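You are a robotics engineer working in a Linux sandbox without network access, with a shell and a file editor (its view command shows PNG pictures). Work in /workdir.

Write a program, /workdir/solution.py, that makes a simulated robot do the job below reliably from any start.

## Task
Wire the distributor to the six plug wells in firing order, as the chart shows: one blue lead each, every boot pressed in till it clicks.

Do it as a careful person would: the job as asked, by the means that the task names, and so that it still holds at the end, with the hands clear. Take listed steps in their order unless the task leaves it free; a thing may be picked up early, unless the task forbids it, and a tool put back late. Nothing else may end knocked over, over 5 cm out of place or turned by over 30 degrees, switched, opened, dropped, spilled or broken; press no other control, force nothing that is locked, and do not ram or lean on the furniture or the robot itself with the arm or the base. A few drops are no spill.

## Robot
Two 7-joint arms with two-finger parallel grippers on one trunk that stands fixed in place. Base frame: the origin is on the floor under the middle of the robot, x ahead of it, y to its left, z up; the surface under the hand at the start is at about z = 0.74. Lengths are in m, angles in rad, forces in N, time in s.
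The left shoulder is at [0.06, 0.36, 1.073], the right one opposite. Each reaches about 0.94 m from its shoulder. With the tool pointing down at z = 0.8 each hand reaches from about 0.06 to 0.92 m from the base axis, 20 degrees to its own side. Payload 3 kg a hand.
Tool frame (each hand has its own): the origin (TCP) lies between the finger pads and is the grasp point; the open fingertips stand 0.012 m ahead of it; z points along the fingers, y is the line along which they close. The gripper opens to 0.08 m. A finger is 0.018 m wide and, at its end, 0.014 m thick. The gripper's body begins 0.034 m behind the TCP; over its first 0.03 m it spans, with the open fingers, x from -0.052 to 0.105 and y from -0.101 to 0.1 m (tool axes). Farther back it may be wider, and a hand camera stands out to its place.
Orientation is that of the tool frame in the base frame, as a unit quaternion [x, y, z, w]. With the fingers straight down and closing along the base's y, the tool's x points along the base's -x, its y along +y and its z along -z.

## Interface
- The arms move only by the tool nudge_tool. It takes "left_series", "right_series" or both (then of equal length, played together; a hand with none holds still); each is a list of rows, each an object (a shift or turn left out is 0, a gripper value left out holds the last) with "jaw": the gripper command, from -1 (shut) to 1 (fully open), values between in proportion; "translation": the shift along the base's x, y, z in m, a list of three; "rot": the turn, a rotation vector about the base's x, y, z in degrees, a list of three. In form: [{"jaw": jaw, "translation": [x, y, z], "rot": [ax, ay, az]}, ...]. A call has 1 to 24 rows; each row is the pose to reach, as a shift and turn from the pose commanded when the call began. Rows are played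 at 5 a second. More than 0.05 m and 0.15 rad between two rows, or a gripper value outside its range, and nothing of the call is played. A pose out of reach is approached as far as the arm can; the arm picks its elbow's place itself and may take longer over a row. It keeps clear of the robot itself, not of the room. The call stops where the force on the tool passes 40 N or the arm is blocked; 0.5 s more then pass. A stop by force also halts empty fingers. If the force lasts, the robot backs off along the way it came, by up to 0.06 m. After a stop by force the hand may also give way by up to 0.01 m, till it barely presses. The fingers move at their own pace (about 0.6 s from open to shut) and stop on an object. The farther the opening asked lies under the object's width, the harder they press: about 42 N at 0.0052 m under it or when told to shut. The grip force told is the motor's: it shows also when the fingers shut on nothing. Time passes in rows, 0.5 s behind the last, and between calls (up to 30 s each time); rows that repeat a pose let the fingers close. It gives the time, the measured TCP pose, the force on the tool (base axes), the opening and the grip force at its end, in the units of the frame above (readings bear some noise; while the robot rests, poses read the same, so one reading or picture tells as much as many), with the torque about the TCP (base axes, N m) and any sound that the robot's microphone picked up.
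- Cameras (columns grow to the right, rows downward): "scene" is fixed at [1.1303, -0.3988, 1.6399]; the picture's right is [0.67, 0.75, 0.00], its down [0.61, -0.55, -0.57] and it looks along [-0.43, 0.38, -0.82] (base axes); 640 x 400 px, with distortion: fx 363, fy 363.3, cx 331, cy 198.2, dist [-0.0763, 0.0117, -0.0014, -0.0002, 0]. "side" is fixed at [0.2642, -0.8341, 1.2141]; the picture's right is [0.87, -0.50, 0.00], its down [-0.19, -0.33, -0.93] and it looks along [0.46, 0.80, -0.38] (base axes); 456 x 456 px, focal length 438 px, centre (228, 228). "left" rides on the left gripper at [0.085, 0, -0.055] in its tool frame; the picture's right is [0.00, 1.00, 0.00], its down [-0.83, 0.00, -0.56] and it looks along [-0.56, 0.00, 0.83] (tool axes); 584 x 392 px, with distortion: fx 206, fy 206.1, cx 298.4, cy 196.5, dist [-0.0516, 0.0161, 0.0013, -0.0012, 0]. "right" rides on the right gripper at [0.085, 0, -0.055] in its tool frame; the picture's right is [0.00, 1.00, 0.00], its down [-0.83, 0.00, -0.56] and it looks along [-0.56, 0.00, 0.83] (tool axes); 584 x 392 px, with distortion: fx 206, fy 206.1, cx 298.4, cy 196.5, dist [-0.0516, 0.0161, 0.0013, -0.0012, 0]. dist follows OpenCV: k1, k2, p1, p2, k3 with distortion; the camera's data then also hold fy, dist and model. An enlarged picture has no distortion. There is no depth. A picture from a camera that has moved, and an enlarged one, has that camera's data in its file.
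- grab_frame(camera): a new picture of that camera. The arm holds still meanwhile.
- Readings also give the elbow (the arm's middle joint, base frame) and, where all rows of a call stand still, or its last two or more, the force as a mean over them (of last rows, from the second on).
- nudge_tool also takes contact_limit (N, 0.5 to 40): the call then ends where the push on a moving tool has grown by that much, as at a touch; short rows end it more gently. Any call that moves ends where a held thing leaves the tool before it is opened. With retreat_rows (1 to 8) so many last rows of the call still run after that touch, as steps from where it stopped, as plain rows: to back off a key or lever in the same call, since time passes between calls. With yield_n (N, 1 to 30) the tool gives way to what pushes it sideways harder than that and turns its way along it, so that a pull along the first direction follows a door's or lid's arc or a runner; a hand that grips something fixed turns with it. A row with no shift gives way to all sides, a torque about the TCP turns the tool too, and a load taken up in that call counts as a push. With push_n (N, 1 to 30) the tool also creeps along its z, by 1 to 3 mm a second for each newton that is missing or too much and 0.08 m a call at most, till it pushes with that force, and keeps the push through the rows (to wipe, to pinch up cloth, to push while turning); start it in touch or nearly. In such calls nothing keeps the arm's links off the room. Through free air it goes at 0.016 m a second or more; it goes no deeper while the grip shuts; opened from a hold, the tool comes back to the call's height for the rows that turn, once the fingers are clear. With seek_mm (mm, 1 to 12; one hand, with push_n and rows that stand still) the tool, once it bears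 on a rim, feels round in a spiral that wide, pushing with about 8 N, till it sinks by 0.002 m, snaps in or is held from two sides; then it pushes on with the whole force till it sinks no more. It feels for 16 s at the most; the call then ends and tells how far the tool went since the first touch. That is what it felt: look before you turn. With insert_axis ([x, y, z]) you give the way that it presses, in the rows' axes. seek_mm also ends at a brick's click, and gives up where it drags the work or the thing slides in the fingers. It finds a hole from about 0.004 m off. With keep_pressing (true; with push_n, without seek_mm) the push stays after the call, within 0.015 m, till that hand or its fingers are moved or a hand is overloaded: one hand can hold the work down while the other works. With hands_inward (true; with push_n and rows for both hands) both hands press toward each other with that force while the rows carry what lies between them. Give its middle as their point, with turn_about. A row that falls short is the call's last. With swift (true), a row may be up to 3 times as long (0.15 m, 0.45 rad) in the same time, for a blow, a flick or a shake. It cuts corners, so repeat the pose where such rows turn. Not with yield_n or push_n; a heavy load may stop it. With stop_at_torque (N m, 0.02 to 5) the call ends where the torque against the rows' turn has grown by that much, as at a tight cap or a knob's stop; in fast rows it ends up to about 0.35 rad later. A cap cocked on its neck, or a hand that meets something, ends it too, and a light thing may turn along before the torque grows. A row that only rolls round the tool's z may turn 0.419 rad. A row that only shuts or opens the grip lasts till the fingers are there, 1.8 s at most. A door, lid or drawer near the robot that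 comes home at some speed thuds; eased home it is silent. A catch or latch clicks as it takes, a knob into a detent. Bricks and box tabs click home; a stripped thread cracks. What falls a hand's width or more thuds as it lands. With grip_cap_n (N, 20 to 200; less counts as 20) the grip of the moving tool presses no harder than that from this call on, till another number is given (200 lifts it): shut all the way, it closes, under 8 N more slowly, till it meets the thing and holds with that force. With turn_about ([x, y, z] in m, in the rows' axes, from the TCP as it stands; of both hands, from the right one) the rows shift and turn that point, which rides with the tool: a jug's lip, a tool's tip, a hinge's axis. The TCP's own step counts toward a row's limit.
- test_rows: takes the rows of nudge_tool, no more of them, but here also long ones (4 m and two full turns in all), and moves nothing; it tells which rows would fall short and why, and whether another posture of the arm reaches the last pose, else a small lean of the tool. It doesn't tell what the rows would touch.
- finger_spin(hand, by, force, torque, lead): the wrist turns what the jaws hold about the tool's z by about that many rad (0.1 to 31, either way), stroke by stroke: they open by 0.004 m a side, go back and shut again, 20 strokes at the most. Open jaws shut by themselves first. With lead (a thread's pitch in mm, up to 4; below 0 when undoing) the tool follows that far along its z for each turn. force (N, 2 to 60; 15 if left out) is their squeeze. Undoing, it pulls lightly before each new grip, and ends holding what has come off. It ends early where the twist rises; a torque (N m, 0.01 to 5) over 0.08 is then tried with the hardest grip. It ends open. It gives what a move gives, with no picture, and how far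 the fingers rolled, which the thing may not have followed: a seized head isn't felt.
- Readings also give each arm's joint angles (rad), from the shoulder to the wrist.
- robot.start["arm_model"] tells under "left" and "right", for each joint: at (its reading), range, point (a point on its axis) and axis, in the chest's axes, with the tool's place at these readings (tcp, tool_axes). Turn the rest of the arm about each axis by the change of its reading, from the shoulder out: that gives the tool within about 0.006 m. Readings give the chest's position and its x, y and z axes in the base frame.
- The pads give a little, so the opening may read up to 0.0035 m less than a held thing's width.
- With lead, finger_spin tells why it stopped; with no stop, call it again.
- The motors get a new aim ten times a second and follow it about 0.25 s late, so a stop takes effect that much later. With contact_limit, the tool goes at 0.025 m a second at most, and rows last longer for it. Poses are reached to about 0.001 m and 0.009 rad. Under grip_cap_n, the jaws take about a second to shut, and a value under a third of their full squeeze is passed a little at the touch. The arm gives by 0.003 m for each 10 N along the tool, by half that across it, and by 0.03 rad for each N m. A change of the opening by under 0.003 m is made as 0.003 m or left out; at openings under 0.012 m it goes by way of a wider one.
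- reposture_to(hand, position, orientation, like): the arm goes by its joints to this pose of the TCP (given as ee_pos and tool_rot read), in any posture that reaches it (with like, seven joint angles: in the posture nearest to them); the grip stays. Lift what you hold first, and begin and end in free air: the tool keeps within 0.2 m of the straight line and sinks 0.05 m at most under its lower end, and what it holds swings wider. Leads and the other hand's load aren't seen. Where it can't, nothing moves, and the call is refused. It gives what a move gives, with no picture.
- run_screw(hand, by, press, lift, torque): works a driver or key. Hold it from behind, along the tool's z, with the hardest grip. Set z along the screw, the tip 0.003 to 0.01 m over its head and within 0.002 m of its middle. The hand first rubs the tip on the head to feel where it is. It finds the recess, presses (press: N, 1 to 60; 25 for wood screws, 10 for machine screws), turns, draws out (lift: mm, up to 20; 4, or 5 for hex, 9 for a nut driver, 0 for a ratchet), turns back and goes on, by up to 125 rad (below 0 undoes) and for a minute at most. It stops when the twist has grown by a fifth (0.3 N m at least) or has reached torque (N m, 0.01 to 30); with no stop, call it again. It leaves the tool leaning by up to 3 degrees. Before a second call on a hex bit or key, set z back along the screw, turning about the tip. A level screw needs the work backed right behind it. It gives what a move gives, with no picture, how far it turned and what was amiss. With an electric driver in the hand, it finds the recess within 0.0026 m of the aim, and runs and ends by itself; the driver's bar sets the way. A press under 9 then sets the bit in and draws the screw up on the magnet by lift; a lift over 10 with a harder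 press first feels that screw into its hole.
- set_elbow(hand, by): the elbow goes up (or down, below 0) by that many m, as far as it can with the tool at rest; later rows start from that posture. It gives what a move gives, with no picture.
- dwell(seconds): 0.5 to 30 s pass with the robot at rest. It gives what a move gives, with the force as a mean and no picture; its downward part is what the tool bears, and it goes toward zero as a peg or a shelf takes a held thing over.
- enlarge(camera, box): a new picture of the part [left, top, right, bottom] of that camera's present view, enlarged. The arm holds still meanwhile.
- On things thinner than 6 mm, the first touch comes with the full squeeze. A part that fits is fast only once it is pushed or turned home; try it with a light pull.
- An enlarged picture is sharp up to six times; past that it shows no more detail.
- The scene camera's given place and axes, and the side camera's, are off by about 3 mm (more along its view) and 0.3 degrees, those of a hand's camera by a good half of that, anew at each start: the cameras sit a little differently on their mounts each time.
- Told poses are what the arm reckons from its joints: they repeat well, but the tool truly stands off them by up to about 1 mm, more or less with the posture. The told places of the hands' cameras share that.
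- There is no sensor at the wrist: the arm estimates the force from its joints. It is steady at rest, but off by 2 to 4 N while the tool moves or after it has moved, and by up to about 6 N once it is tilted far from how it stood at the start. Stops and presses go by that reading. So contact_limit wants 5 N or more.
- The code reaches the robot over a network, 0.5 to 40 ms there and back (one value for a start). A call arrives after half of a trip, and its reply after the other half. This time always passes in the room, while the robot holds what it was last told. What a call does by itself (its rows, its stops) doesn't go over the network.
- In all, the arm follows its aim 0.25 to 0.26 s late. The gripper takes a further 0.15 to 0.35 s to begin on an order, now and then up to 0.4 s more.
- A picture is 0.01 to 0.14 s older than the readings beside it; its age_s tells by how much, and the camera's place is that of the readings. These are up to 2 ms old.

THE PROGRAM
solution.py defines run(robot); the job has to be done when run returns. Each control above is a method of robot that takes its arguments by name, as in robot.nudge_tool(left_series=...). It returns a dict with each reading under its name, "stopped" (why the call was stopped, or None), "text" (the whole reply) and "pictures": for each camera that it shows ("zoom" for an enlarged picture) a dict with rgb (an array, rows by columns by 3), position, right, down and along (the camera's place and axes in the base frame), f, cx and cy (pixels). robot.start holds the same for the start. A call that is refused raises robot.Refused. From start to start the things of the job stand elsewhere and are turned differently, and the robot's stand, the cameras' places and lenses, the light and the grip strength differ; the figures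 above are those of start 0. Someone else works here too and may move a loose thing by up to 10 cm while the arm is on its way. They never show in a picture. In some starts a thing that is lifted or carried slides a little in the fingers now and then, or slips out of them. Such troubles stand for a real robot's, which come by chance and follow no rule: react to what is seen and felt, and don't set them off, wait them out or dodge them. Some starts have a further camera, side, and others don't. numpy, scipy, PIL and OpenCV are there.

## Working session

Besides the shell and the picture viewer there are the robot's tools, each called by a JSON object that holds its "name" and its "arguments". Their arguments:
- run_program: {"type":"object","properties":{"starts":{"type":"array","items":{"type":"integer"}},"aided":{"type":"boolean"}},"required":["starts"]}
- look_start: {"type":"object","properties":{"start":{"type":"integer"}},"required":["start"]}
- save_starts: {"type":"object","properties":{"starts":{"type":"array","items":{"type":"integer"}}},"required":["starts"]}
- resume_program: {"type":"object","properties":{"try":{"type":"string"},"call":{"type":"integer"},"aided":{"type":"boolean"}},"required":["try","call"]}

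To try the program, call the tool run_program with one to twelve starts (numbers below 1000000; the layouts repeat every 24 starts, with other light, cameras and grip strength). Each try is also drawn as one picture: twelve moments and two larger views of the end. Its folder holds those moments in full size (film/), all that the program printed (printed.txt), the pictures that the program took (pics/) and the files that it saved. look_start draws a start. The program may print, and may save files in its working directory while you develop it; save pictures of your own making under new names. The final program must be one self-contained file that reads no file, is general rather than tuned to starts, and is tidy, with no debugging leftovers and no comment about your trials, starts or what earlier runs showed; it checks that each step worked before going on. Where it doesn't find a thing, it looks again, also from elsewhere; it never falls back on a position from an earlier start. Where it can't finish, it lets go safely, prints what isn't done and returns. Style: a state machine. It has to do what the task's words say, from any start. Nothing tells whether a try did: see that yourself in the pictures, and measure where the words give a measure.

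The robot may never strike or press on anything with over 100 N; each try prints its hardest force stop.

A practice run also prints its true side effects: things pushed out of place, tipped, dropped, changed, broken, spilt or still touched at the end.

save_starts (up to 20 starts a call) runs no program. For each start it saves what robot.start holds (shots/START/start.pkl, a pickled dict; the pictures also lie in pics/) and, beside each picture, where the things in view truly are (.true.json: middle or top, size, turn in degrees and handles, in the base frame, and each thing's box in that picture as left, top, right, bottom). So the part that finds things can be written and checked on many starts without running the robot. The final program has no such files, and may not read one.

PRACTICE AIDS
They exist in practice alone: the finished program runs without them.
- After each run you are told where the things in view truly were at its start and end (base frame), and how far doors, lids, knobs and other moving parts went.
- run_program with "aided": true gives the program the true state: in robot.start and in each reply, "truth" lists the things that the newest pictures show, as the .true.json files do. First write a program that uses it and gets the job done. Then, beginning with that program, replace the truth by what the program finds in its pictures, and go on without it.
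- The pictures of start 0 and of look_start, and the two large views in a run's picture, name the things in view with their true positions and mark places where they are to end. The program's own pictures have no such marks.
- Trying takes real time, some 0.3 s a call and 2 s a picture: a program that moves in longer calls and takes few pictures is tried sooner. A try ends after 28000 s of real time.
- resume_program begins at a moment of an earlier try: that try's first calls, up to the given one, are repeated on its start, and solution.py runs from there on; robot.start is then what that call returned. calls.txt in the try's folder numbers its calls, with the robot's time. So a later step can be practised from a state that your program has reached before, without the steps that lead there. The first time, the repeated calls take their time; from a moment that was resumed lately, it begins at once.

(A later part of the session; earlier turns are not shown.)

```bash
cd /workdir && cat src/d_boot.py src/e_room.py
```

```text
# ---------------------------------------------------------------- boots

class Boot:
    """A boot's middle, the direction of its pin, and how well the pictures bore it out."""

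    def __init__(self, centre, axis, score=0.0):
        self.centre, self.axis, self.score = np.array(centre, float), unit(axis), score

    def at(self, station):
        return self.centre + station * self.axis

    def spine(self):
        return self.at(np.linspace(TAIL + 0.006, TIP - 0.006, 6)[:, None])

    def tilted(self, degrees):
        """Of a boot in the tool frame: turned between the pads about its tip."""
        axis = turn(Y, degrees) @ self.axis
        return Boot(self.at(TIP) - TIP * axis, axis)

    def to_base(self, pose):
        return Boot(pose.to_base(self.centre), pose.axes @ self.axis, self.score)

    def to_tool(self, pose):
        return Boot(pose.to_tool(self.centre), self.axis @ pose.axes, self.score)


def outline(*rows):
    """Mirrors rows of outline points to both sides of the axis."""
    rows = np.array(rows, float)
    return np.concatenate([rows, rows * [1, -1, 1, 1, -1, 1, 1]])


# Outline points by colour: station, offset across, bulge along the axis of a rim seen with the
# pin toward / away from the camera, outward normal (across, along), weight.
BOOT_OUTLINE = {
    "brass": outline(*[(s, PIN_RADIUS, 0, 0, 1, 0, 1) for s in (0.016, 0.019, 0.022)],
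                     (TIP, 0.0012, 0.003, 0.003, 0, 1, 1.2),
                     (FACE, 0.0012, -PIN_RADIUS, 0.008, 0, -1, 1)),
    "shade": outline(*[(s, 0.0094, 0, 0, 1, 0, 0.6) for s in (0.008, 0.003, -0.003, -0.009)],
                     (FACE, 0.0062, 0.0055, 0.0055, 0, 1, 0.6),
                     (-0.017, 0.0081, 0, 0, 0.93, -0.38, 0.6),
                     (-0.022, 0.006, 0, 0, 0.93, -0.38, 0.6)),
    "blue": outline((TAIL, 0.001, -NECK_RADIUS, CABLE_RADIUS, 0, 1, 2),
                    *[(s, CABLE_RADIUS, 0, 0, 1, 0, 1) for s in (-0.028, -0.032)]),
}


def outline_match(view, centres, axes, gap):
    """For many poses at once: how well colours change across the boot's outline, up to 1."""
    total = weights = 0
    for colour, rows in BOOT_OUTLINE.items():
        station, offset, toward, away, out_across, out_along, weight = rows.T
        spine = centres[:, None] + station[:, None] * axes[:, None]
        sight = unit(spine - view.position)
        across = unit(np.cross(axes[:, None], sight))
        along = np.cross(sight, across)
        facing = -np.sum(axes[:, None] * sight, -1)
        edge = spine + offset[:, None] * across + np.where(facing > 0, toward * facing, -away * facing)[..., None] * along
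        normal = out_across[:, None] * across + out_along[:, None] * along
        image = getattr(view, colour)
        for reach in (gap, gap / 2):
            step = view.sample(image, edge - reach * normal) - view.sample(image, edge + reach * normal)
            total = total + (np.tanh(step / 0.3) if colour == "shade" else step) @ weight
            weights += weight.sum()
    return total / weights


def agreement(views, boot, gap):
    return np.mean([outline_match(view, boot.centre[None], boot.axis[None], gap) for view in views])


def fit_boot(views, guess, shift=0.004, swing=15.0, penalty=None):
    """Refines a boot's pose by a shrinking random search; penalty(centres, axes) holds what is known."""
    rng = np.random.default_rng(0)
    origin = np.r_[guess.centre, guess.axis * 0.025]
    spread = np.diag(np.repeat([shift, np.radians(swing) * 0.025], 3) ** 2)
    for gap in np.geomspace(max(shift, 0.002), 0.0008, 14):
        trials = rng.multivariate_normal(origin, spread, 240)
        trials[:, 3:] = unit(trials[:, 3:]) * 0.025
        centres, axes = trials[:, :3], unit(trials[:, 3:])
        scores = np.mean([outline_match(view, centres, axes, gap) for view in views], 0)
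        if penalty:
            scores -= penalty(centres, axes)
        best = trials[np.argsort(-scores)[:24]]
        spread = 0.3 * spread + 0.7 * (best - origin).T @ (best - origin) / len(best) + 1e-9 * np.eye(6)
        origin = best.mean(0)
    boot = Boot(origin[:3], origin[3:])
    boot.score = agreement(views, boot, 0.002)
    return boot


def fit_lying_boot(view, boot):
    """Refines a boot in one close picture, keeping to its known height and slope."""
    return fit_boot([view], boot, 0.003, 6, lambda centres, axes: (
        ((centres[:, 2] - boot.centre[2]) / 0.003) ** 2 + ((axes[:, 2] - boot.axis[2]) / 0.15) ** 2))


def fit_held_boot(views, pose, boot):
    """Refines a boot that lies between the pads of a hand."""
    across = pose.axes[:, 1]
    return fit_boot(views, boot, 0.004, 10, lambda centres, axes: (
        ((centres - pose.position) @ across / 0.004) ** 2 + (axes @ across / 0.2) ** 2))


def settled(boot):
    """A boot that is at about the table's height lies flat on it."""
    if boot.centre[2] > TABLE_Z + BOOT_RADIUS + 0.004:
        return boot
    return Boot([*boot.centre[:2], TABLE_Z + BOOT_RADIUS], boot.axis * [1, 1, 0], boot.score)


def brass_spots(view):
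    """Lines of sight to the small brass patches of a picture."""
    _, _, stats, middles = cv2.connectedComponentsWithStats((view.brass > 0.5).astype(np.uint8))
    area = stats[1:, cv2.CC_STAT_AREA] / view.picture["f"] ** 2
    return view.rays(middles[1:][(area > 2e-5) & (area < 0.03) & (stats[1:, cv2.CC_STAT_AREA] >= 5)])


def sphere_directions(count):
    k = np.arange(count) + 0.5
    height, bearing = 1 - 2 * k / count, k * np.pi * (3 - np.sqrt(5))
    return np.stack([np.sqrt(1 - height ** 2) * np.cos(bearing), np.sqrt(1 - height ** 2) * np.sin(bearing), height], 1)


def crossings(first, second):
    """Points where lines of sight to brass from two pictures nearly meet."""
    a, b = brass_spots(first)[:, None], brass_spots(second)[None]
    base = second.position - first.position
    cosine = np.sum(a * b, -1)
    reach = (a @ base - cosine * (b @ base)) / np.maximum(1 - cosine ** 2, 1e-6)
    on_a = first.position + reach[..., None] * a
    on_b = second.position + (reach * cosine - b @ base)[..., None] * b
    return ((on_a + on_b) / 2)[(distance(on_a, on_b) < 0.009) & (reach > 0.05)]


def find_boots(views, allowed):
    """The boots with bare pins that the pictures agree on, best first; allowed(points) bounds the search."""
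    pins = np.concatenate([crossings(*pair) for pair in combinations(views, 2)])
    axes, seeds = sphere_directions(500), []
    for pin in pins[allowed(pins)]:
        centres = pin - axes * (TIP + FACE) / 2
        scores = np.mean([outline_match(view, centres, axes, 0.004) for view in views], 0)
        seeds.append(Boot(centres[scores.argmax()], axes[scores.argmax()], scores.max()))
    fitted = []
    for seed in sorted(seeds, key=lambda seed: -seed.score)[:24]:
        if seed.score > 0.15 and all(distance(seed.centre, boot.centre) > 0.012 for boot in fitted):
            fitted.append(fit_boot(views, seed, 0.003))
    boots = []
    for boot in sorted(fitted, key=lambda boot: -boot.score):
        taken = any(angle_between(boot.at(TIP) - view.position, known.at(TIP) - view.position) < 1.2
                    for view in views for known in boots)
        if boot.score > 0.42 and not taken:
            boots.append(boot)
    return boots


def trace_cable(views, boot):
    """Follows the blue line that leaves a boot lying on the table, by a beam search."""
    step, bends = 0.0075, np.radians(np.linspace(-18, 18, 7))
    paths = np.array([[[*boot.at(TAIL)[:2], TABLE_Z + CABLE_RADIUS + 0.002]]])
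    headings, scores = np.array([np.arctan2(-boot.axis[1], -boot.axis[0])]), np.zeros(1)
    for _ in range(round(CABLE_LENGTH / step)):
        turned = headings[:, None] + bends
        ends = paths[:, -1:] + step * np.stack([np.cos(turned), np.sin(turned), 0 * turned], -1)
        gained = scores[:, None] + np.mean([view.sample(view.blue, ends) for view in views], 0) - 2 * bends ** 2
        rows, columns = np.unravel_index(np.argsort(-gained, axis=None)[:150], gained.shape)
        paths = np.concatenate([paths[rows], ends[rows, columns][:, None]], 1)
        headings, scores = turned[rows, columns], gained[rows, columns]
    return paths[0]


# ---------------------------------------------------------------- room for the hand

RELEASE_OPENING = 0.028


def hand_boxes(opening, approach):
    """The hand as boxes (low and high corner) in its tool frame, drawn out along its way in."""
    inner = opening / 2
    fingers = [[(-0.009, inner, -0.010), (0.009, inner + 0.014, 0.012)],
               [(-0.009, -inner - 0.014, -0.010), (0.009, -inner, 0.012)],
               [(-0.010, inner, -0.036), (0.010, inner + 0.024, -0.010)],
               [(-0.010, -inner - 0.024, -0.036), (0.010, -inner, -0.010)]]
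    body = [[(-0.021, -0.101, -0.100), (0.021, 0.101, -0.037)],
            [(-0.052, -0.020, -0.100), (0.0, 0.020, -0.045)],
            [(0.080, -0.022, -0.060), (0.097, 0.022, -0.048)],
            [(0.0, -0.022, -0.100), (0.109, 0.022, -0.061)],
            [(-0.046, -0.046, -0.210), (0.046, 0.046, -0.100)],
            [(-0.060, -0.060, -0.300), (0.060, 0.060, -0.170)]]
    boxes = np.array(fingers + body)
    boxes[:, 0, 2] -= approach
    return boxes


def clearance(pose, boxes, balls):
    """The least gap between the hand and balls given as rows of x, y, z and radius."""
    balls = balls[distance(balls[:, :3], pose.backed(0.12).position) < 0.25]
    gaps = np.abs(pose.to_tool(balls[:, :3])[:, None] - boxes.mean(1)) - (boxes[:, 1] - boxes[:, 0]) / 2
    signed = np.linalg.norm(np.maximum(gaps, 0), axis=-1) + np.minimum(gaps.max(-1), 0)
    return (signed - balls[:, 3:]).min(initial=0.05)


def table_clearance(pose, boxes):
    up = pose.axes[2]
    return pose.position[2] + np.minimum(boxes[:, 0] * up, boxes[:, 1] * up).sum(1).min() - TABLE_Z


def balls(points, radius):
    points = np.reshape(points, (-1, 3))
    return np.c_[points, np.full(len(points), radius)]


def tester_balls(tester):
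    """The block, its cap and its sockets."""
    r = 0.004
    x, y = (np.linspace(r - half, half - r, round(half / 0.005)) for half in BLOCK_HALF)
    z = np.linspace(r, BLOCK_HEIGHT - r, 5)
    block = [grid(x, y, z[-1:]), grid(x[[0, -1]], y, z), grid(x, y[[0, -1]], z)]
    cap = [turn(Z, a) @ X * (ring - r) + Z * (CAP_HEIGHT - r - drop) for a in range(0, 360, 8)
           for ring, drop in ((0.03, 0), (0.045, 0), (CAP_RADIUS - 0.006, 0), (CAP_RADIUS, 0.012))]
    posts = [socket + turn(Z, a) @ X * (SOCKET_RADIUS - r) - Z * (r + drop) for socket in tester.sockets()
             for a in range(0, 360, 45) for drop in (0, 0.012, 0.024)]
    own = np.concatenate([part.reshape(-1, 3) for part in block] + [cap])
    return balls(np.concatenate([tester.foot + own @ tester.axes.T, posts]), r)


def seated(socket):
    """The boot as it stands when it is home in a socket."""
    return Boot(socket + Z * (TIP - PLUG_DEPTH), -Z)


def arch(first, second):
    """The line that the springy cable takes between two boots."""
    t = np.linspace(0, 1, 36)[:, None]
    a, b = first.at(TAIL), second.at(TAIL)
    curves = [(1 - t) ** 3 * a + 3 * t * (1 - t) ** 2 * (a - reach * first.axis)
              + 3 * t ** 2 * (1 - t) * (b - reach * second.axis) + t ** 3 * b for reach in np.arange(0.02, 0.2, 0.005)]
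    return min(curves, key=lambda curve: abs(distance(curve[1:], curve[:-1]).sum() - CABLE_LENGTH))


def grip_at(lean, aside=0.007):
    """A boot in the tool frame, held at its waist with the pin on the camera's side."""
    axis = turn(Y, -lean) @ X
    return Boot(0.0065 * axis - aside * np.cross(Y, axis), axis)


def pose_for(boot, side, grip):
    """The tool pose that holds a boot with a given grip, with the hand on a given side of it."""
    axes = frame(boot.axis, side) @ frame(grip.axis, np.cross(Y, grip.axis)).T
    return Pose(boot.centre - axes @ grip.centre, axes)


def lying_grasps(boot, fixed, loose):
    """Ways to take a lying boot with a grip that can plug it: (cost, pose, grip, opening)."""
    bearing = angle_between(boot.axis * [1, 1, 0], -X)
    for lean, roll, yaw, opening in product((42, 30), (0, -6, 6), (0, -12, 12), (0.036, 0.027)):
        turned = Boot(boot.centre, turn(Z, yaw) @ boot.axis)
        grip = grip_at(lean, 0.008 + abs(roll) * 0.0002)
        pose, boxes = pose_for(turned, turn(turned.axis, roll) @ Z, grip), hand_boxes(opening, 0.06)
        room = clearance(pose, boxes, fixed)
        if bearing < 125 and room > 0.003 and table_clearance(pose, boxes) > -0.001:
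            awkward = (42 - lean) / 24 + abs(roll) / 12 + abs(yaw) / 12 + (0.036 - opening) * 30 + (bearing / 90) ** 2
            tight = 100 * max(0.008 - room, 0) + 600 * max(0.002 - clearance(pose, boxes, loose), 0)
            yield awkward + tight, pose, grip, opening


def towing_grasps(boot, cable, fixed, loose):
    """Ways to pinch a lying lead anywhere: (cost, pose, length of lead on the camera's side, opening)."""
    stations = np.linspace(0, CABLE_LENGTH, len(cable)) - TAIL
    holds = [(boot.centre, boot.axis, 0.0, 2 * BOOT_RADIUS)]
    holds += [(cable[k], unit(cable[k - 1] - cable[k + 1]), stations[k], 2 * CABLE_RADIUS) for k in range(2, len(cable) - 2, 2)]
    for (point, along, station, width), sign, yaw, lean in product(holds, (1, -1), (0, 25, -25, 50, -50), (0, -18, 18)):
        heading = turn(Z, yaw) @ unit(sign * along * [1, 1, 0])
        if angle_between(heading, -X) > 100:
            continue
        opening = (width + 0.012 + 0.018 * np.sin(np.radians(abs(yaw)))) / np.cos(np.radians(yaw))
        pose = pose_for(Boot(point, heading), Z, Boot(0.008 * Z, turn(Y, -lean) @ X))
        boxes = hand_boxes(opening, 0.08)
        pose = pose.shifted(Z * (0.0005 - table_clearance(pose, boxes)))
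        room = clearance(pose, boxes, fixed)
        if room > 0.003:
            ahead = station if sign > 0 else CABLE_LENGTH - 2 * TAIL - station
            tight = 150 * max(0.012 - room, 0) + 600 * max(0.002 - clearance(pose, boxes, loose), 0)
            yield abs(yaw) / 25 + abs(lean) / 30 + 10 * ahead + tight, pose, ahead, opening


def seat_poses(socket, grip, preferred, fixed, arches):
    """Tool poses that put a held boot home in a socket without touching anything firm, best first."""
    boxes = np.concatenate([hand_boxes(RELEASE_OPENING, 0.05), hand_boxes(2 * BOOT_RADIUS, 0)[:2]])
    options = []
    for swing in range(-130, 131, 10):
        pose = pose_for(seated(socket), turn(Z, swing) @ preferred, grip)
        room = clearance(pose, boxes, fixed)
        if room > 0:
            brushing = max(0.015 - clearance(pose, boxes, arches), 0)
            options.append((abs(swing) / 40 + 200 * max(0.005 - room, 0) + 30 * brushing, pose))
    return [pose for _, pose in sorted(options, key=lambda option: option[0])]
```

```bash
cd /workdir && cat src/f_rig.py src/z_debug.py
```

```text
# ---------------------------------------------------------------- the robot

class Setback(Exception):
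    """A step did not go as planned."""


class Rig:
    """Both arms and their cameras."""

    def __init__(self, robot):
        self.robot, self.readings = robot, robot.start
        pictures = robot.start["pictures"]
        self.gains = {name: white_gains(picture) for name, picture in pictures.items()}
        self.mounts = {hand: np.zeros(6) for hand in HANDS}
        self.first_views = {name: View(picture, gains=self.gains[name]) for name, picture in pictures.items()}
        self.first_poses = {hand: self.pose(hand) for hand in HANDS}

    def pose(self, hand):
        return Pose(self.readings[hand + "_ee_pos"], Rotation.from_quat(self.readings[hand + "_tool_rot"]).as_matrix())

    def opening(self, hand):
        return self.readings[hand + "_opening"]

    def series(self, paths):
        """Poses as the rows of a call."""
        return {hand + "_series": [{"translation": list(pose.position - self.pose(hand).position),
                                    "rot": list(np.degrees(self.pose(hand).turn_to(pose)))} for pose in path]
                for hand, path in paths.items()}

    def reaches(self, paths):
        try:
            return "every row is in reach" in self.robot.test_rows(**self.series(paths))["text"]
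        except self.robot.Refused:
            return False

    def move(self, paths, step=0.044, opening=None, **options):
        """Leads hands through their lists of poses together, starting and ending gently."""
        paths = {hand: [self.pose(hand), *path] for hand, path in paths.items()}
        legs = np.max([[max(distance(a.position, b.position) / step, np.linalg.norm(a.turn_to(b)) / 0.13, 1e-3)
                        for a, b in zip(path, path[1:])] for path in paths.values()], 0)
        marks = np.r_[0, np.cumsum(legs)]
        calls = int(np.ceil(marks[-1] / 22))
        count = int(np.ceil(marks[-1] / calls)) + 2
        speeds = np.minimum(np.minimum(np.arange(count) + 1, np.arange(count, 0, -1)), 3)
        for call in range(calls):
            progress = np.interp((call + np.cumsum(speeds) / speeds.sum()) * marks[-1] / calls, marks, range(len(marks)))
            leg = np.minimum(progress.astype(int), len(legs) - 1)
            rows = {hand: [path[k].toward(path[k + 1], share) for k, share in zip(leg, progress - leg)]
                    for hand, path in paths.items()}
            series = self.series(rows)
            if opening is not None:
                for hand_rows in series.values():
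                    hand_rows[0]["jaw"] = opening / 0.04 - 1
            self.readings = self.robot.nudge_tool(**series, **options)
            if not all(self.is_at(hand, rows[hand][-1]) for hand in rows):
                raise Setback(self.readings["stopped"] or "the arm fell short")

    def is_at(self, hand, pose):
        now = self.pose(hand)
        return distance(now.position, pose.position) < 0.005 and np.linalg.norm(now.turn_to(pose)) < 0.04

    def unwind(self, hand, pose):
        """Brings an arm that is stuck or wound up to a pose by its joints, in its first posture."""
        first = self.robot.start[hand + "_joint angles"]
        wound = np.abs(np.subtract(self.readings[hand + "_joint angles"], first))[[0, 2, 4]].max() > 1.3
        if wound or not self.is_at(hand, pose):
            self.readings = self.robot.reposture_to(hand=hand, position=list(pose.position), like=first,
                                                    orientation=list(Rotation.from_matrix(pose.axes).as_quat()))

    def grip(self, hand, opening):
        self.readings = self.robot.nudge_tool(**{hand + "_series": [{"jaw": opening / 0.04 - 1}, {}, {}]})

    def press_home(self, hand):
        """Feels for the hole under the held pin and pushes it in. True if a click was heard."""
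        self.readings = self.robot.nudge_tool(**{hand + "_series": [{}] * 3}, push_n=25, seek_mm=7, insert_axis=[0, 0, -1])
        return "snap" in self.readings["text"].partition("heard")[2]

    def rest(self, seconds):
        self.readings = self.robot.dwell(seconds=seconds)

    def overview(self):
        """A whole picture from each camera."""
        return [View(self.robot.grab_frame(camera=name)["pictures"][name], gains=gains) for name, gains in self.gains.items()]

    def look(self, hand, points):
        """An enlarged picture of some points by a hand's camera."""
        first = self.first_views[hand]
        points = self.first_poses[hand].to_base(self.pose(hand).to_tool(np.reshape(points, (-1, 3))))
        pixels, size = first.project(points), first.grey.shape[::-1]
        low, high = np.clip(pixels.min(0), 0, size), np.clip(pixels.max(0), 0, size)
        if (high - low).min() < 20:
            raise Setback("the place is out of the camera's sight")
        picture = self.robot.enlarge(camera=hand, box=[int(v) for v in (*low, *high)])["pictures"]["zoom"]
        return View(picture, self.mounts[hand], self.gains[hand])


def around(centre, half):
    """The corners of a cube."""
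    return centre + half * np.array(list(product((-1, 1), repeat=3)))




# ---- development only
import pickle as _pk, time as _tm, functools as _ft
np.set_printoptions(precision=4, suppress=True, linewidth=200)
_LOG = open('log.txt', 'w')
_N = [0]
def _log(*a):
    print(*a, file=_LOG); _LOG.flush()
class _Spy:
    def __init__(s, r): s._r = r; s.start = r.start; s.Refused = r.Refused; s.t = 0
    def __getattr__(s, name):
        f = getattr(s._r, name)
        def g(**kw):
            _N[0] += 1
            o = f(**kw)
            if 'time_s' in o: s.t = o['time_s']
            ex = [l for l in o['text'].split('\n') if l and not l.startswith(('left_', 'right_', 'chest', 'time', 'left joints', 'right joints', 'stops so', 'every row is in'))]
            if name == 'reposture_to' or name in ('nudge_tool', 'test_rows', 'dwell') and (ex or o['stopped']):
                _log('   !', _N[0], name, [k[0] for k in kw if k.endswith('series')], o['stopped'], ' | '.join(ex)[:400])
            return o
        return g
def _wrap(cls, name, after):
    f = getattr(cls, name) if isinstance(cls, type) else cls[name]
    @_ft.wraps(f)
    def g(*a, **k):
        r = f(*a, **k); after(r, *a, **k); return r
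    setattr(cls, name, g) if isinstance(cls, type) else cls.__setitem__(name, g)
def _bs(b): return f'{b.centre} {b.axis.round(2)} {b.score:.2f}'
def _after_look(v, rig, hand, pts):
    if v is not None:
        _pk.dump(dict(picture=v.picture, mount=rig.mounts[hand], gains=rig.gains[hand], hand=hand, poses={h: (rig.pose(h).position, rig.pose(h).axes) for h in HANDS}, pts=pts), open(f'view{_N[0]:03d}.pkl', 'wb'))
    _log('   look', _N[0], hand, 'none' if v is None else '')
_wrap(Rig, 'look', _after_look)
_wrap(Rig, 'grip', lambda r, rig, h, w: _log('   grip', _N[0], h, w, '->', rig.opening(h), rig.readings[h + '_finger_force'], 'F', rig.readings[h + '_contact_force']))
_wrap(globals(), 'find_boots', lambda r, *a, **k: [_log('   boot', _bs(b)) for b in r])
_JOB = [None]
def _after_press(r, rig, h):
    j = _JOB[0]; b = j.held(h); S = j.tester.sockets(); s = S[distance(S, b.at(TIP)).argmin()]
    hh = rig.pose(h).axes @ np.cross(Y, j.grips[h].axis)
    _log('   pressed', _N[0], r, 'bearing %.0f' % np.degrees(np.arctan2(hh[1], hh[0])), 'tip-socket', b.at(TIP) - s, 'F', rig.readings[h + '_contact_force'], 'q', rig.readings[h + '_joint angles'])
_wrap(Rig, 'press_home', _after_press)

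def _after_held(r, views, pose, boot):
    t = r.to_tool(pose); _log('   held', len(views), 'gain %.2f' % (agreement(views, r, 0.0012) - agreement(views, boot, 0.0012)), _bs(t), 'lean %.1f' % np.degrees(np.arctan2(t.axis[2], t.axis[0])), 'tip moved', (r.at(TIP) - boot.at(TIP)) @ pose.axes)
_wrap(globals(), 'fit_held_boot', _after_held)
_wrap(globals(), 'fit_lying_boot', lambda r, v, b: _log('   lying', _bs(r), 'moved', r.centre - b.centre))
_STATES = ('find_tester', 'find_lead', 'tow', 'pick', 'present', 'catch', 'plug_tower', 'plug_well', 'unplug', 'put_down', 'recover', 'inspect', 'give_up')
_SEQ = []; _SPY = [None]
class _Stop(BaseException): pass
def _state(name):
    f = getattr(Job, name)
    @_ft.wraps(f)
    def g(job):
        _log(f'== {name} lead {job.number} call {_N[0]} t {_SPY[0].t:.0f}'); _SEQ.append(name)
        if job.tester: _pk.dump({k: v for k, v in vars(job).items() if k not in ('rig', 'tester', 'grips', 'plan')} | dict(tester=(job.tester.foot, job.tester.yaw, job.tester.first_tower), grips={h: (b.centre, b.axis) for h, b in job.grips.items()}, mounts=job.rig.mounts, state=name), open(f'state{_N[0]:03d}.pkl', 'wb'))
        if len(_SEQ) > MAX_STATES: raise _Stop()
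        if name in ('pick', 'tow'): _log('   plan', job.plan[0], _bs(job.plan[1]), 'tcp', job.plan[2].position, 'z', job.plan[2].axes[:, 2].round(2), 'x', job.plan[2].axes[:, 0].round(2), job.plan[-1])
        try: r = f(job)
        except (Setback, _SPY[0].Refused) as e:
            _log('   SETBACK', _N[0], e, {h: (job.rig.pose(h).position, job.rig.opening(h), job.rig.readings[h + '_contact_force']) for h in HANDS}); raise
        if name == 'find_tester' and job.tester: _log('   tester', job.tester.foot, '%.2f %.2f' % (job.tester.yaw, job.tester.first_tower), job.rig.mounts, 'chart', len(job.chart) and job.chart[[0, -24], :2].ravel())
        return r
    setattr(Job, name, g)
for _s in _STATES: _state(_s)
MAX_STATES = 150
RESUME = None
def run(robot):
    spy = _SPY[0] = _Spy(robot); t0 = _tm.time()
    if RESUME:
        d = _pk.load(open('/workdir/runs/%s/state%03d.pkl' % RESUME, 'rb')); now = robot.start; _N[0] = RESUME[1]
        spy.start = _pk.load(open('/workdir/runs/%s/start.pkl' % RESUME[0], 'rb'))
    _pk.dump(spy.start, open('start.pkl', 'wb'))
    job = _JOB[0] = Job(spy)
    if RESUME:
        job.rig.mounts = d.pop('mounts'); job.tester = Tester(*d.pop('tester')); job.grips = {h: Boot(*b) for h, b in d.pop('grips').items()}
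        name = d.pop('state'); vars(job).update(d); job.rig.rest(0.5); job.find_tester = getattr(job, name)
    try: job.run()
    except _Stop: pass
    finally: print('plugged', len(job.plugged), 'states', len(_SEQ), 'real', round(_tm.time() - t0))
```

```bash
cd /workdir && cat src/g_job.py
```

```text
# ---------------------------------------------------------------- the job

# Far towers first: the hand comes to the cap from the robot's side.
LEAD_ORDER = (2, 5, 3, 4, 6, 1)
ENDS = ("tower", "well")
TRAVEL_Z = TABLE_Z + 0.34
CATCH_GRIP = grip_at(47)
HOVER = Z * (PLUG_DEPTH + 0.004)
MOST_SETBACKS = 30

# Camera stations: place from the tester's foot (y toward the hand's own side), yaw and pitch.
PARKED = ((-0.20, 0.33, 0.38), 0, 5)
TESTER_STATIONS = (((-0.14, 0.03, 0.31), 0, 8), ((-0.04, 0.15, 0.31), 80, 8), ((-0.03, 0.27, 0.28), 85, -22))
CHART_STATION = ((-0.17, 0.08, 0.33), 5, -22)
INSPECTION_STATIONS = (((-0.16, 0.21, 0.35), 0, 5), ((0.0, 0.33, 0.25), 85, -22))

# Searches for a lead: the stations, and the stretch of table that they look at (from, to in y).
SEARCHES = (((PARKED, ((-0.16, 0.21, 0.35), 0, 5)), (0.08, 0.52)),
            ((((-0.10, 0.36, 0.36), 30, 12), ((-0.14, 0.18, 0.38), 0, 15), ((-0.02, 0.27, 0.38), 0, 10)), (0.08, 0.52)),
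            ((((-0.22, 0.18, 0.38), 20, 15), ((-0.22, 0.02, 0.38), 0, 15), ((-0.08, 0.10, 0.42), 0, 22)), (-0.2, 0.25)))


def cheapest(options, count=10):
    return sorted(options, key=lambda option: option[0])[:count]


class Job:
    """The state machine: each state does one step, checks it, and returns the next state."""

    def __init__(self, robot):
        self.rig = Rig(robot)
        self.tester = None
        self.chart = []         # points on the chart's board
        self.number = None      # the lead in work
        self.grips = {}         # hand: the boot it holds, in its tool frame
        self.plugged = set()    # (end, number) of the boots that have clicked home
        self.plan = None        # the chosen way to take a lying lead
        self.tried = []         # where lying leads have been reached for
        self.misses = Counter()

    def run(self):
        state, setbacks = self.find_tester, 0
        while state:
            try:
                state = state()
            except (Setback, self.rig.robot.Refused) as setback:
                print(f"Setback in {state.__name__}: {setback}")
                setbacks += 1
                self.misses[state.__name__, self.number] += 1
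                state = None if state == self.give_up else self.recover if setbacks < MOST_SETBACKS else self.give_up
        missing = [f"{end} {number}" for number in WELLS for end in ENDS if (end, number) not in self.plugged]
        print("Not plugged: " + ", ".join(missing) if missing else "All six leads are plugged in.")

    # ---- what is where

    def station(self, hand, station, foot=None):
        place, yaw, pitch = station
        axes = turn(Z, -SIDE[hand] * yaw) @ turn(Y, pitch) @ FINGERS_DOWN
        foot = self.tester.foot if foot is None else foot
        return Pose(foot + np.multiply(place, [1, SIDE[hand], 1]) - axes @ CAMERA_AT, axes)

    def hand_for(self, end):
        well_hand = "left" if WELLS[self.number][1] > 0 else "right"
        return well_hand if end == "well" else OTHER[well_hand]

    def socket(self, end, number):
        return self.tester.tower(number) if end == "tower" else self.tester.well(number)

    def ends_plugged(self, number):
        return [end for end in ENDS if (end, number) in self.plugged]

    def held(self, hand):
        return self.grips[hand].to_base(self.rig.pose(hand))

    def presented(self, hand):
        """Where a hand holds its boot out, so that the other end hangs before the other hand."""
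        outward = SIDE[hand] * Y
        return Boot(self.tester.foot + 0.1 * outward + np.array([-0.15, 0, 0.4]), outward - Z)

    def hanging(self, hand):
        """Where that other end comes to rest for this hand."""
        outward = SIDE[hand] * Y
        return Boot(self.presented(OTHER[hand]).centre + 0.215 * outward - 0.13 * Z, 0.45 * outward - Z)

    def fixed_balls(self, but=None):
        boots = [seated(self.socket(*key)).spine() for key in self.plugged if key != but]
        return np.concatenate([tester_balls(self.tester), balls(boots, BOOT_RADIUS), balls(self.chart, 0.012)])

    def arch_balls(self):
        done = [number for number in WELLS if len(self.ends_plugged(number)) == 2]
        return balls([arch(seated(self.tester.tower(n)), seated(self.tester.well(n))) for n in done], CABLE_RADIUS)

    def seats(self, end, grip):
        """The poses for plugging or unplugging an end of the lead in work, best first."""
        preferred = -X if end == "tower" else SIDE[self.hand_for(end)] * Y
        return seat_poses(self.socket(end, self.number), grip, preferred,
                          self.fixed_balls(but=(end, self.number)), self.arch_balls())[:8]

    def way_out(self, hand, pose):
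        """From low over the table up and away from the other hand to the parking place."""
        inward = max(0.1 - SIDE[hand] * (pose.position - self.tester.foot)[1], 0)
        return [pose.raised(TRAVEL_Z - 0.03).shifted(SIDE[hand] * inward * Y), self.station(hand, PARKED)]

    def missed(self, state):
        return self.misses[state.__name__, self.number]

    # ---- small steps

    def park(self, hand):
        try:
            self.rig.move({hand: self.way_out(hand, self.rig.pose(hand))})
        except Setback:
            if self.rig.pose(hand).position[2] < TABLE_Z + 0.25:
                raise
        self.rig.unwind(hand, self.station(hand, PARKED))

    def let_go(self, hand):
        self.grips.pop(hand, None)
        self.rig.grip(hand, max(RELEASE_OPENING, self.rig.opening(hand)))
        self.rig.move({hand: [self.rig.pose(hand).backed(0.07)]}, step=0.02)

    def close_on_boot(self, hand, grip):
        self.rig.grip(hand, 0)
        if not 0.014 < self.rig.opening(hand) < 0.021:
            raise Setback("the fingers did not close on a boot")
        self.grips[hand] = grip

    def reach_down(self, hand, pose):
        self.rig.move({hand: [pose.backed(0.02)]}, step=0.02, contact_limit=12)
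        self.rig.move({hand: [pose]}, step=0.004, contact_limit=8)

    def measure_grip(self, hand, cameras):
        """Measures how the boot sits in the fingers. False if they no longer hold it by its body."""
        if self.rig.opening(hand) < 0.003:
            raise Setback("the lead has left the fingers")
        pose, held = self.rig.pose(hand), self.held(hand)
        views = [self.rig.look(camera, around(held.centre, 0.033)) for camera in cameras]
        boot = fit_held_boot(views, pose, held)
        if boot.score < 0.55 or self.rig.opening(hand) < 0.014:
            return False
        # One camera judges the boot's tilt poorly, so it counts only where the boot has clearly slid.
        if len(views) > 1 or agreement(views, boot, 0.0012) > agreement(views, held, 0.0012) + 0.17:
            self.grips[hand] = boot.to_tool(pose)
        return True

    def press_in(self, end, seat, tilt=0):
        """From near the socket: checks the grip, pushes the boot home, and lets go once it has clicked."""
        rig, hand, socket = self.rig, self.hand_for(end), self.socket(end, self.number)
        side = seat.axes @ np.cross(Y, self.grips[hand].axis)
        poses = self.measure_grip(hand, [hand]) and seat_poses(
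            socket, self.grips[hand].tilted(tilt), side, self.fixed_balls(), self.arch_balls())
        if not poses:
            raise Setback("the boot has slid in the fingers")
        rig.move({hand: [poses[0].shifted(HOVER)]}, step=0.01)
        clicked = rig.press_home(hand) or rig.press_home(hand)
        if not clicked or self.held(hand).at(TIP)[2] > socket[2] - 0.006:
            rig.move({hand: [rig.pose(hand).shifted(0.025 * Z)]}, step=0.004)
            raise Setback("no click")
        self.plugged.add((end, self.number))
        self.let_go(hand)
        self.park(hand)

    # ---- states

    def find_tester(self):
        rig, misses = self.rig, self.missed(self.find_tester)
        views = rig.first_views.values()
        if misses:
            rig.move({hand: [self.station(hand, PARKED, WORK_AREA + 0.1 * (misses % 3 - 1) * X)] for hand in HANDS})
            views = rig.overview()
        for foot in cap_candidates(views):
            rig.move({hand: [self.station(hand, PARKED, foot)] for hand in HANDS})
            sightings = []
            for hand in HANDS:
                if not len(self.chart):
                    rig.move({hand: [self.station(hand, CHART_STATION, foot)]})
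                    self.chart = find_chart(rig.look(hand, foot + grid([0.1, 0.4], [-0.35, 0.35], [0, 0.25])), foot)
                for station in TESTER_STATIONS:
                    rig.move({hand: [self.station(hand, station, foot)]})
                    sightings.append((hand, rig.look(hand, foot + grid([-0.09, 0.09], [-0.15, 0.15], [0.09]))))
                rig.move({hand: [self.station(hand, PARKED, foot)]})
            tester = next(filter(None, (match_tester(view, foot) for _, view in sightings)), None)
            if tester:
                self.tester, rig.mounts = calibrate(tester, [(h, view, hole_pixels(view, tester)) for h, view in sightings])
                return self.decide
        raise Setback("the distributor was not found")

    def decide(self):
        unfinished = [number for number in LEAD_ORDER if len(self.ends_plugged(number)) < 2]
        if not unfinished:
            return self.inspect
        self.number = unfinished[0]
        if self.ends_plugged(self.number):
            return self.plug_well if self.grips else self.unplug
        return (self.find_lead, self.present, self.plug_tower)[len(self.grips)]

    def find_lead(self):
        """Looks over the table, the well's side first, and chooses how to take a lead."""
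        rig, foot = self.rig, self.tester.foot
        for (stations, stretch), hand in product(SEARCHES, (self.hand_for("well"), self.hand_for("tower"))):
            views = []
            for station in stations:
                rig.move({hand: [self.station(hand, station)]})
                views.append(rig.look(hand, foot + grid([-0.27, 0.33], np.multiply(SIDE[hand], stretch), [0])))
            direct, towing = self.grasp_options(views)
            for cost, state, boot, pose, *rest in cheapest(direct + towing):
                if rig.reaches({hand: [pose.backed(0.06).raised(TRAVEL_Z), pose.backed(0.06), pose]}):
                    self.plan = hand, boot, pose, *rest
                    self.tried.append(pose.position)
                    return state
            self.park(hand)
        return self.give_up

    def grasp_options(self, views):
        boots = find_boots(views, lambda p: (p[:, 2] > TABLE_Z - 0.01) & (p[:, 2] < TABLE_Z + 0.27))
        boots = [settled(boot) for boot in boots]
        cables = [trace_cable(views, boot) for boot in boots]
        fixed, arches = self.fixed_balls(), self.arch_balls()
        leads = []
        for boot, cable in zip(boots, cables):
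            others = [(b, c) for b, c in zip(boots, cables) if b is not boot and distance(b.at(TAIL), cable[-1]) > 0.025]
            leads.append((boot, cable, np.concatenate([balls([b.spine() for b, _ in others], BOOT_RADIUS),
                                                       balls([c for _, c in others], CABLE_RADIUS), arches])))

        def repeats(pose):
            return sum(distance(pose.position, place) < 0.02 for place in self.tried)

        direct = [(cost + 2 * repeats(pose), self.pick, boot, pose, *rest) for boot, _, loose in leads
                  for cost, pose, *rest in lying_grasps(boot, fixed, loose)]
        if direct and cheapest(direct)[0][0] < 4:
            return direct, []
        towing = [(cost + 2 * repeats(pose), self.tow, boot, pose, *rest) for boot, cable, loose in leads
                  for cost, pose, *rest in towing_grasps(boot, cable, fixed, loose)]
        return ([] if towing else direct), towing

    def tow(self):
        """Moves a lead that lies too tight to the open table beside the tester."""
        rig = self.rig
        hand, _, pose, ahead, opening = self.plan
        rig.move({hand: [pose.backed(0.07).raised(TRAVEL_Z), pose.backed(0.07)]}, opening=opening)
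        self.reach_down(hand, pose)
        rig.grip(hand, 0)
        if rig.opening(hand) < 0.002:
            raise Setback("the fingers closed on nothing")
        heading = pose.axes[:, 0] * [1, 1, 0]
        place = self.tester.foot + np.array([ahead - 0.15, SIDE[hand] * 0.31, pose.position[2] - TABLE_Z + 0.008])
        goal = Pose(place, frame(-X, Z) @ frame(heading, Z).T @ pose.axes)
        rig.move({hand: [pose.shifted(0.08 * Z), goal.shifted(0.07 * Z), goal]}, step=0.015)
        self.let_go(hand)
        self.park(hand)
        return self.find_lead

    def pick(self):
        rig = self.rig
        hand, boot, pose, grip, opening = self.plan
        rig.move({hand: [pose.backed(0.05).raised(TRAVEL_Z - 0.04), pose.backed(0.05)]}, opening=opening)
        seen = fit_lying_boot(rig.look(hand, around(boot.centre, 0.035)), boot)
        if seen.score < 0.45:
            raise Setback("the boot is not where it was seen")
        pose = pose.shifted(seen.centre - boot.centre)
        self.reach_down(hand, pose)
        self.close_on_boot(hand, grip)
        self.tried.clear()
        aloft = Boot([*seen.centre[:2], TABLE_Z + 0.42], unit(seen.axis * [1, 1, 0]) - Z)
        rig.move({hand: [pose.shifted(0.12 * Z), pose_for(aloft, Z, grip)]}, step=0.03)
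        return self.present

    def present(self):
        (hand,) = self.grips
        if self.missed(self.catch) >= 3:
            del self.misses["catch", self.number]
            return self.put_down
        pose = self.rig.pose(hand).raised(TABLE_Z + 0.4)
        self.rig.move({hand: [pose, pose_for(self.presented(hand), SIDE[hand] * Y, self.grips[hand])]}, step=0.03)
        return self.catch

    def catch(self):
        """The free hand takes the hanging boot out of the air."""
        rig, hand = self.rig, OTHER[next(iter(self.grips))]
        outward, expected = SIDE[hand] * Y, self.hanging(hand)
        wider = 0.04 * self.missed(self.catch)
        views = []
        for side in (outward - X, outward):
            rig.move({hand: [pose_for(expected, side, CATCH_GRIP).backed(0.1).shifted((0.04 + wider) * unit(side))]}, opening=0.05)
            if not views:
                rig.rest(3.5)
            views.append(rig.look(hand, around(expected.centre, 0.06 + wider)))
        boots = find_boots(views, lambda p: (distance(p, expected.centre) < 0.2) & (distance(p, self.held(OTHER[hand]).centre) > 0.08))
        if not boots:
            raise Setback("no hanging boot was seen")
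        side = outward - 0.5 * X
        rig.move({hand: [pose_for(boots[0], side, CATCH_GRIP).backed(0.045)]}, step=0.03)
        boot = fit_boot(views + [rig.look(hand, around(boots[0].centre, 0.035))], boots[0], 0.002, 5)
        if boot.score < 0.5:
            raise Setback("the hanging boot has moved")
        pose = pose_for(boot, side, CATCH_GRIP)
        rig.move({hand: [pose.backed(0.03), pose]}, step=0.015)
        self.close_on_boot(hand, CATCH_GRIP)
        return self.plug_tower

    def regrip(self, hand):
        """With both ends held: this hand lets its end hang, to catch it anew."""
        keeper = OTHER[hand]
        goals = {keeper: pose_for(self.presented(keeper), SIDE[keeper] * Y, self.grips[keeper]),
                 hand: pose_for(self.hanging(hand), SIDE[hand] * Y - 0.5 * X, CATCH_GRIP)}
        self.rig.move({h: [self.rig.pose(h).raised(TABLE_Z + 0.29), goals[h]] for h in HANDS}, step=0.03)
        self.let_go(hand)
        raise Setback(f"the {hand} hand's grip will not do")

    def plug_tower(self):
        """One hand plugs the tower while the other holds the far end over its well."""
        rig, hand, helper = self.rig, self.hand_for("tower"), self.hand_for("well")
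        tower, well = (self.socket(end, self.number) for end in ENDS)
        outward, middle = SIDE[helper] * Y, self.tester.foot + np.array([-0.1, 0, 0.33])

        # Held corner to corner, each boot shows its side to the other hand's camera.
        goals = {hand: pose_for(Boot(middle, -Z), -X, self.grips[hand]),
                 helper: pose_for(Boot(middle + 0.08 * X + 0.16 * outward, -Z), outward, self.grips[helper])}
        rig.move({h: [rig.pose(h).raised(TABLE_Z + 0.26), goals[h]] for h in HANDS}, step=0.03)
        for end in ENDS:
            holder = self.hand_for(end)
            if not (self.measure_grip(holder, HANDS) and self.seats(end, self.grips[holder])):
                return self.regrip(holder)
        if self.missed(self.plug_tower) % 3 == 2:
            return self.regrip(hand)

        across = well - tower
        for seat, spread in product(self.seats("tower", self.grips[hand]), (0, 0.025)):
            place = well + 0.13 * Z - X * across[0] / 2 + outward * (spread + max(0.04, 0.15 - abs(across[1])))
            waiting = pose_for(Boot(place, 0.3 * outward - Z), outward, self.grips[helper])
            way_in = seat.shifted(HOVER).backed(0.05)
            paths = {hand: [way_in.backed(0.025).raised(TABLE_Z + 0.26), way_in],
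                     helper: [waiting.shifted(0.07 * Z), waiting]}
            onward = [seat, seat.backed(0.07), *self.way_out(hand, seat.backed(0.07))]
            if rig.reaches({hand: paths[hand] + onward, helper: paths[helper] + [waiting] * len(onward)}):
                rig.move(paths, step=0.03)
                self.press_in("tower", seat)
                return self.decide
        return self.regrip(hand)

    def reachable_seat(self, end, grip):
        hand = self.hand_for(end)
        return next((seat for seat in self.seats(end, grip)
                     if self.rig.reaches({hand: [seat.backed(0.07).shifted(0.05 * Z), seat]})), None)

    def plug_well(self):
        hand, tilt = self.hand_for("well"), (0, 4, -4, None)[self.missed(self.plug_well) % 4]
        seat = tilt is not None and self.measure_grip(hand, [hand]) and self.reachable_seat("well", self.grips[hand])
        if not seat:
            self.let_go(hand)
            raise Setback("the grip will not do")
        over, outward = seat.shifted(HOVER + 0.02 * Z), SIDE[hand] * Y
        self.rig.move({hand: [over.shifted(0.07 * Z + 0.02 * outward), over.shifted(0.01 * outward)]}, step=0.025)
        self.press_in("well", seat, tilt)
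        return self.decide

    def unplug(self):
        """Takes a lead whose other end has got loose back out, to begin it anew."""
        rig, (end,) = self.rig, self.ends_plugged(self.number)
        hand, pose = self.hand_for(end), self.reachable_seat(end, CATCH_GRIP)
        if not pose:
            return self.give_up
        rig.move({hand: [pose.backed(0.08).raised(TRAVEL_Z), pose.backed(0.06)]}, opening=RELEASE_OPENING)
        self.reach_down(hand, pose)
        self.close_on_boot(hand, CATCH_GRIP)
        self.plugged.remove((end, self.number))
        rig.move({hand: [pose.shifted(0.025 * Z)]}, step=0.004)
        rig.move({hand: [pose.shifted(0.025 * Z).backed(0.05)]}, step=0.02)
        return self.present

    def put_down(self):
        """Lays a lead that hangs from one hand on the table beside the tester."""
        (hand,) = self.grips
        place = self.tester.foot + np.array([-0.13, SIDE[hand] * 0.31, 0.02])
        high, low = (pose_for(boot, Z, self.grips[hand]) for boot in
                     (Boot(place + np.array([0.05, 0, 0.3]), -X - 0.5 * Z), Boot(place, -X)))
        self.rig.move({hand: [self.rig.pose(hand).raised(TABLE_Z + 0.38), high, low.shifted(0.03 * Z)]}, step=0.025)
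        self.rig.move({hand: [low]}, step=0.005, contact_limit=8)
        self.let_go(hand)
        self.park(hand)
        return self.decide

    def recover(self):
        """Takes stock of what the hands hold, and brings the empty ones clear."""
        if not self.tester:
            return self.find_tester
        self.rig.rest(0.8)
        self.grips = {hand: grip for hand, grip in self.grips.items() if self.rig.opening(hand) > 0.003}
        for hand in HANDS:
            if hand not in self.grips and not self.rig.is_at(hand, self.station(hand, PARKED)):
                self.let_go(hand)
                self.park(hand)
        return self.decide

    def inspect(self):
        """Looks at every socket once more, in case a boot has been pulled out again."""
        rig, views = self.rig, []
        for hand in HANDS:
            for station in INSPECTION_STATIONS:
                rig.move({hand: [self.station(hand, station)]})
                views.append(rig.look(hand, self.tester.foot + grid([-0.09, 0.09], [-0.15, 0.15], [0.09, 0.15])))
            self.park(hand)
        self.plugged -= {key for key in self.plugged if sum(looks_empty(view, self.socket(*key)) for view in views) > 1}
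        if len(self.plugged) < len(self.tester.sockets()):
            raise Setback("a socket is empty")
        return None

    def give_up(self):
        """Lets go of whatever is held, as gently as can be."""
        for hand in list(self.grips):
            if len(self.grips) == 1 and not self.ends_plugged(self.number):
                self.put_down()
            else:
                self.let_go(hand)
                self.park(hand)
        return None


def run(robot):
    Job(robot).run()
```

```bash
cd /workdir && cat t10.py dev.py lg.sh rep.sh show.py; ls runs | tail -30; nproc
```

```text
from dev import *
T=Tester([0.6,0,0.74],0,150)
boxes = np.concatenate([hand_boxes(RELEASE_OPENING, 0.05), hand_boxes(2 * BOOT_RADIUS, 0)[:2]])
done=[]
for n in LEAD_ORDER:
    fixed=np.concatenate([tester_balls(T),balls([seated(s).spine() for s in done],BOOT_RADIUS)])
    print('tower',n,'   swing -40..40 (positive: hand toward -y)')
    for lean in (41,44,47,50,54):
        g=grip_at(lean)
        print('  ',lean,[round(1000*clearance(pose_for(seated(T.tower(n)),turn(Z,s)@-X,g),boxes,fixed),1) for s in range(-40,41,10)], 'camera only',[round(1000*clearance(pose_for(seated(T.tower(n)),turn(Z,s)@-X,g),hand_boxes(0.02,0)[6:8],fixed),1) for s in range(-40,41,10)])
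    done+=[T.tower(n),T.well(n)]
import glob,pickle,os,sys,time
exec(''.join(open(f).read() for f in sorted(glob.glob('/workdir/src/[a-y]_*.py'))))
from lib_dev import truth,pk,sheet
np.set_printoptions(precision=4,suppress=True,linewidth=170)
def survey(run):
    d=pk(run,'data'); pics=d['start']['pictures']; gains={k:white_gains(p) for k,p in pics.items()}
    foot=cap_candidates([View(p,gains=gains[k]) for k,p in pics.items()])[0]
    T=match_tester(View(d['cal'][0][1],gains=gains['left']),foot)
    S=[(h,View(p,gains=gains[h])) for h,p in d['cal']]; S=[(h,v,hole_pixels(v,T)) for h,v in S]
    T,m=calibrate(T,S)
    return d,T,m,gains
def draw_boot(im,v,b,col=(0,255,0)):
    p=v.project(np.array([b.at(TIP),b.at(FACE),b.at(TAIL)])).astype(int)
    cv2.line(im,tuple(map(int,p[0])),tuple(map(int,p[2])),col,1); cv2.circle(im,tuple(map(int,p[1])),2,col,-1)
def vw(run,n):
    d=pk(run,f'view{n:03d}'); v=View(d['picture'],d['mount'],d['gains']); v.poses={h:Pose(*p) for h,p in d['poses'].items()}; v.hand=d['hand']; v.pts=d['pts']; return v
def bs(b): return f'{b.centre} {b.axis.round(2)} {b.score:.2f}'
def draw_outline(v,b):
    im=v.picture['rgb'].copy(); centres=b.centre[None]; axes=b.axis[None]
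    for colour, rows in BOOT_OUTLINE.items():
        station, offset, toward, away, out_across, out_along, weight = rows.T
        spine = centres[:, None] + station[:, None] * axes[:, None]
        sight = unit(spine - v.position); across = unit(np.cross(axes[:, None], sight)); along = np.cross(sight, across)
        facing = -np.sum(axes[:, None] * sight, -1)
        edge = spine + offset[:, None] * across + np.where(facing > 0, toward * facing, -away * facing)[..., None] * along
        for p in v.project(edge[0]): cv2.circle(im,(int(p[0]*16),int(p[1]*16)),24,(0,255,0),-1,cv2.LINE_AA,4)
    return im
#!/bin/bash
# compact log
grep -v -e '   look' runs/$1/log.txt | sed -E 's/stopped in row [0-9]+ \([a-z]+ hand\): //g; s/; the commanded pose is now the measured one//g; s/\| it sank.*//; s/it sank and bears again, or is held from two sides/SANK/; s/the (left|right) tool went since the first touch/went/; s/array//g; s/nudge_tool //' | cut -c1-${2:-230}
#!/bin/bash
for r in "$@"; do echo "#### $r"; ./lg.sh $r 220 | grep -e '!' -e SETB -e '== tow' -e '== unplug' -e '== put' -e '== give' -e 'pressed.*False' | grep -v -e 'SANK.*snap' -e 'reposture_to \[\] None'; done
import sys,glob,pickle,cv2
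from lib_dev import sheet
run=sys.argv[1]; lo,hi=(int(a) for a in sys.argv[2:4]) if len(sys.argv)>2 else (0,9999)
ims=[]
for f in sorted(glob.glob(f'runs/{run}/view*.pkl'),key=lambda f:int(f.split('view')[1][:-4])):
    n=int(f.split('view')[1][:-4])
    if lo<=n<=hi:
        d=pickle.load(open(f,'rb')); im=d['picture']['rgb'].copy(); cv2.putText(im,f"{n} {d['hand']}",(5,25),0,0.9,(255,255,0),2); ims.append(im)
sheet(ims,'v/a.png',4,400,268)
008_start17
008_start2
008_start21
009_start0
010_start0
011_start0
011_start14
012_start14
013_start0
013_start14
014_start0
015_start0
015_start14
016_start25
016_start28
016_start31
016_start35
017_start26
017_start27
017_start29
017_start30
017_start32
017_start33
017_start34
017_start36
017_start37
017_start39
017_start41
017_start45
018_start33
2
```

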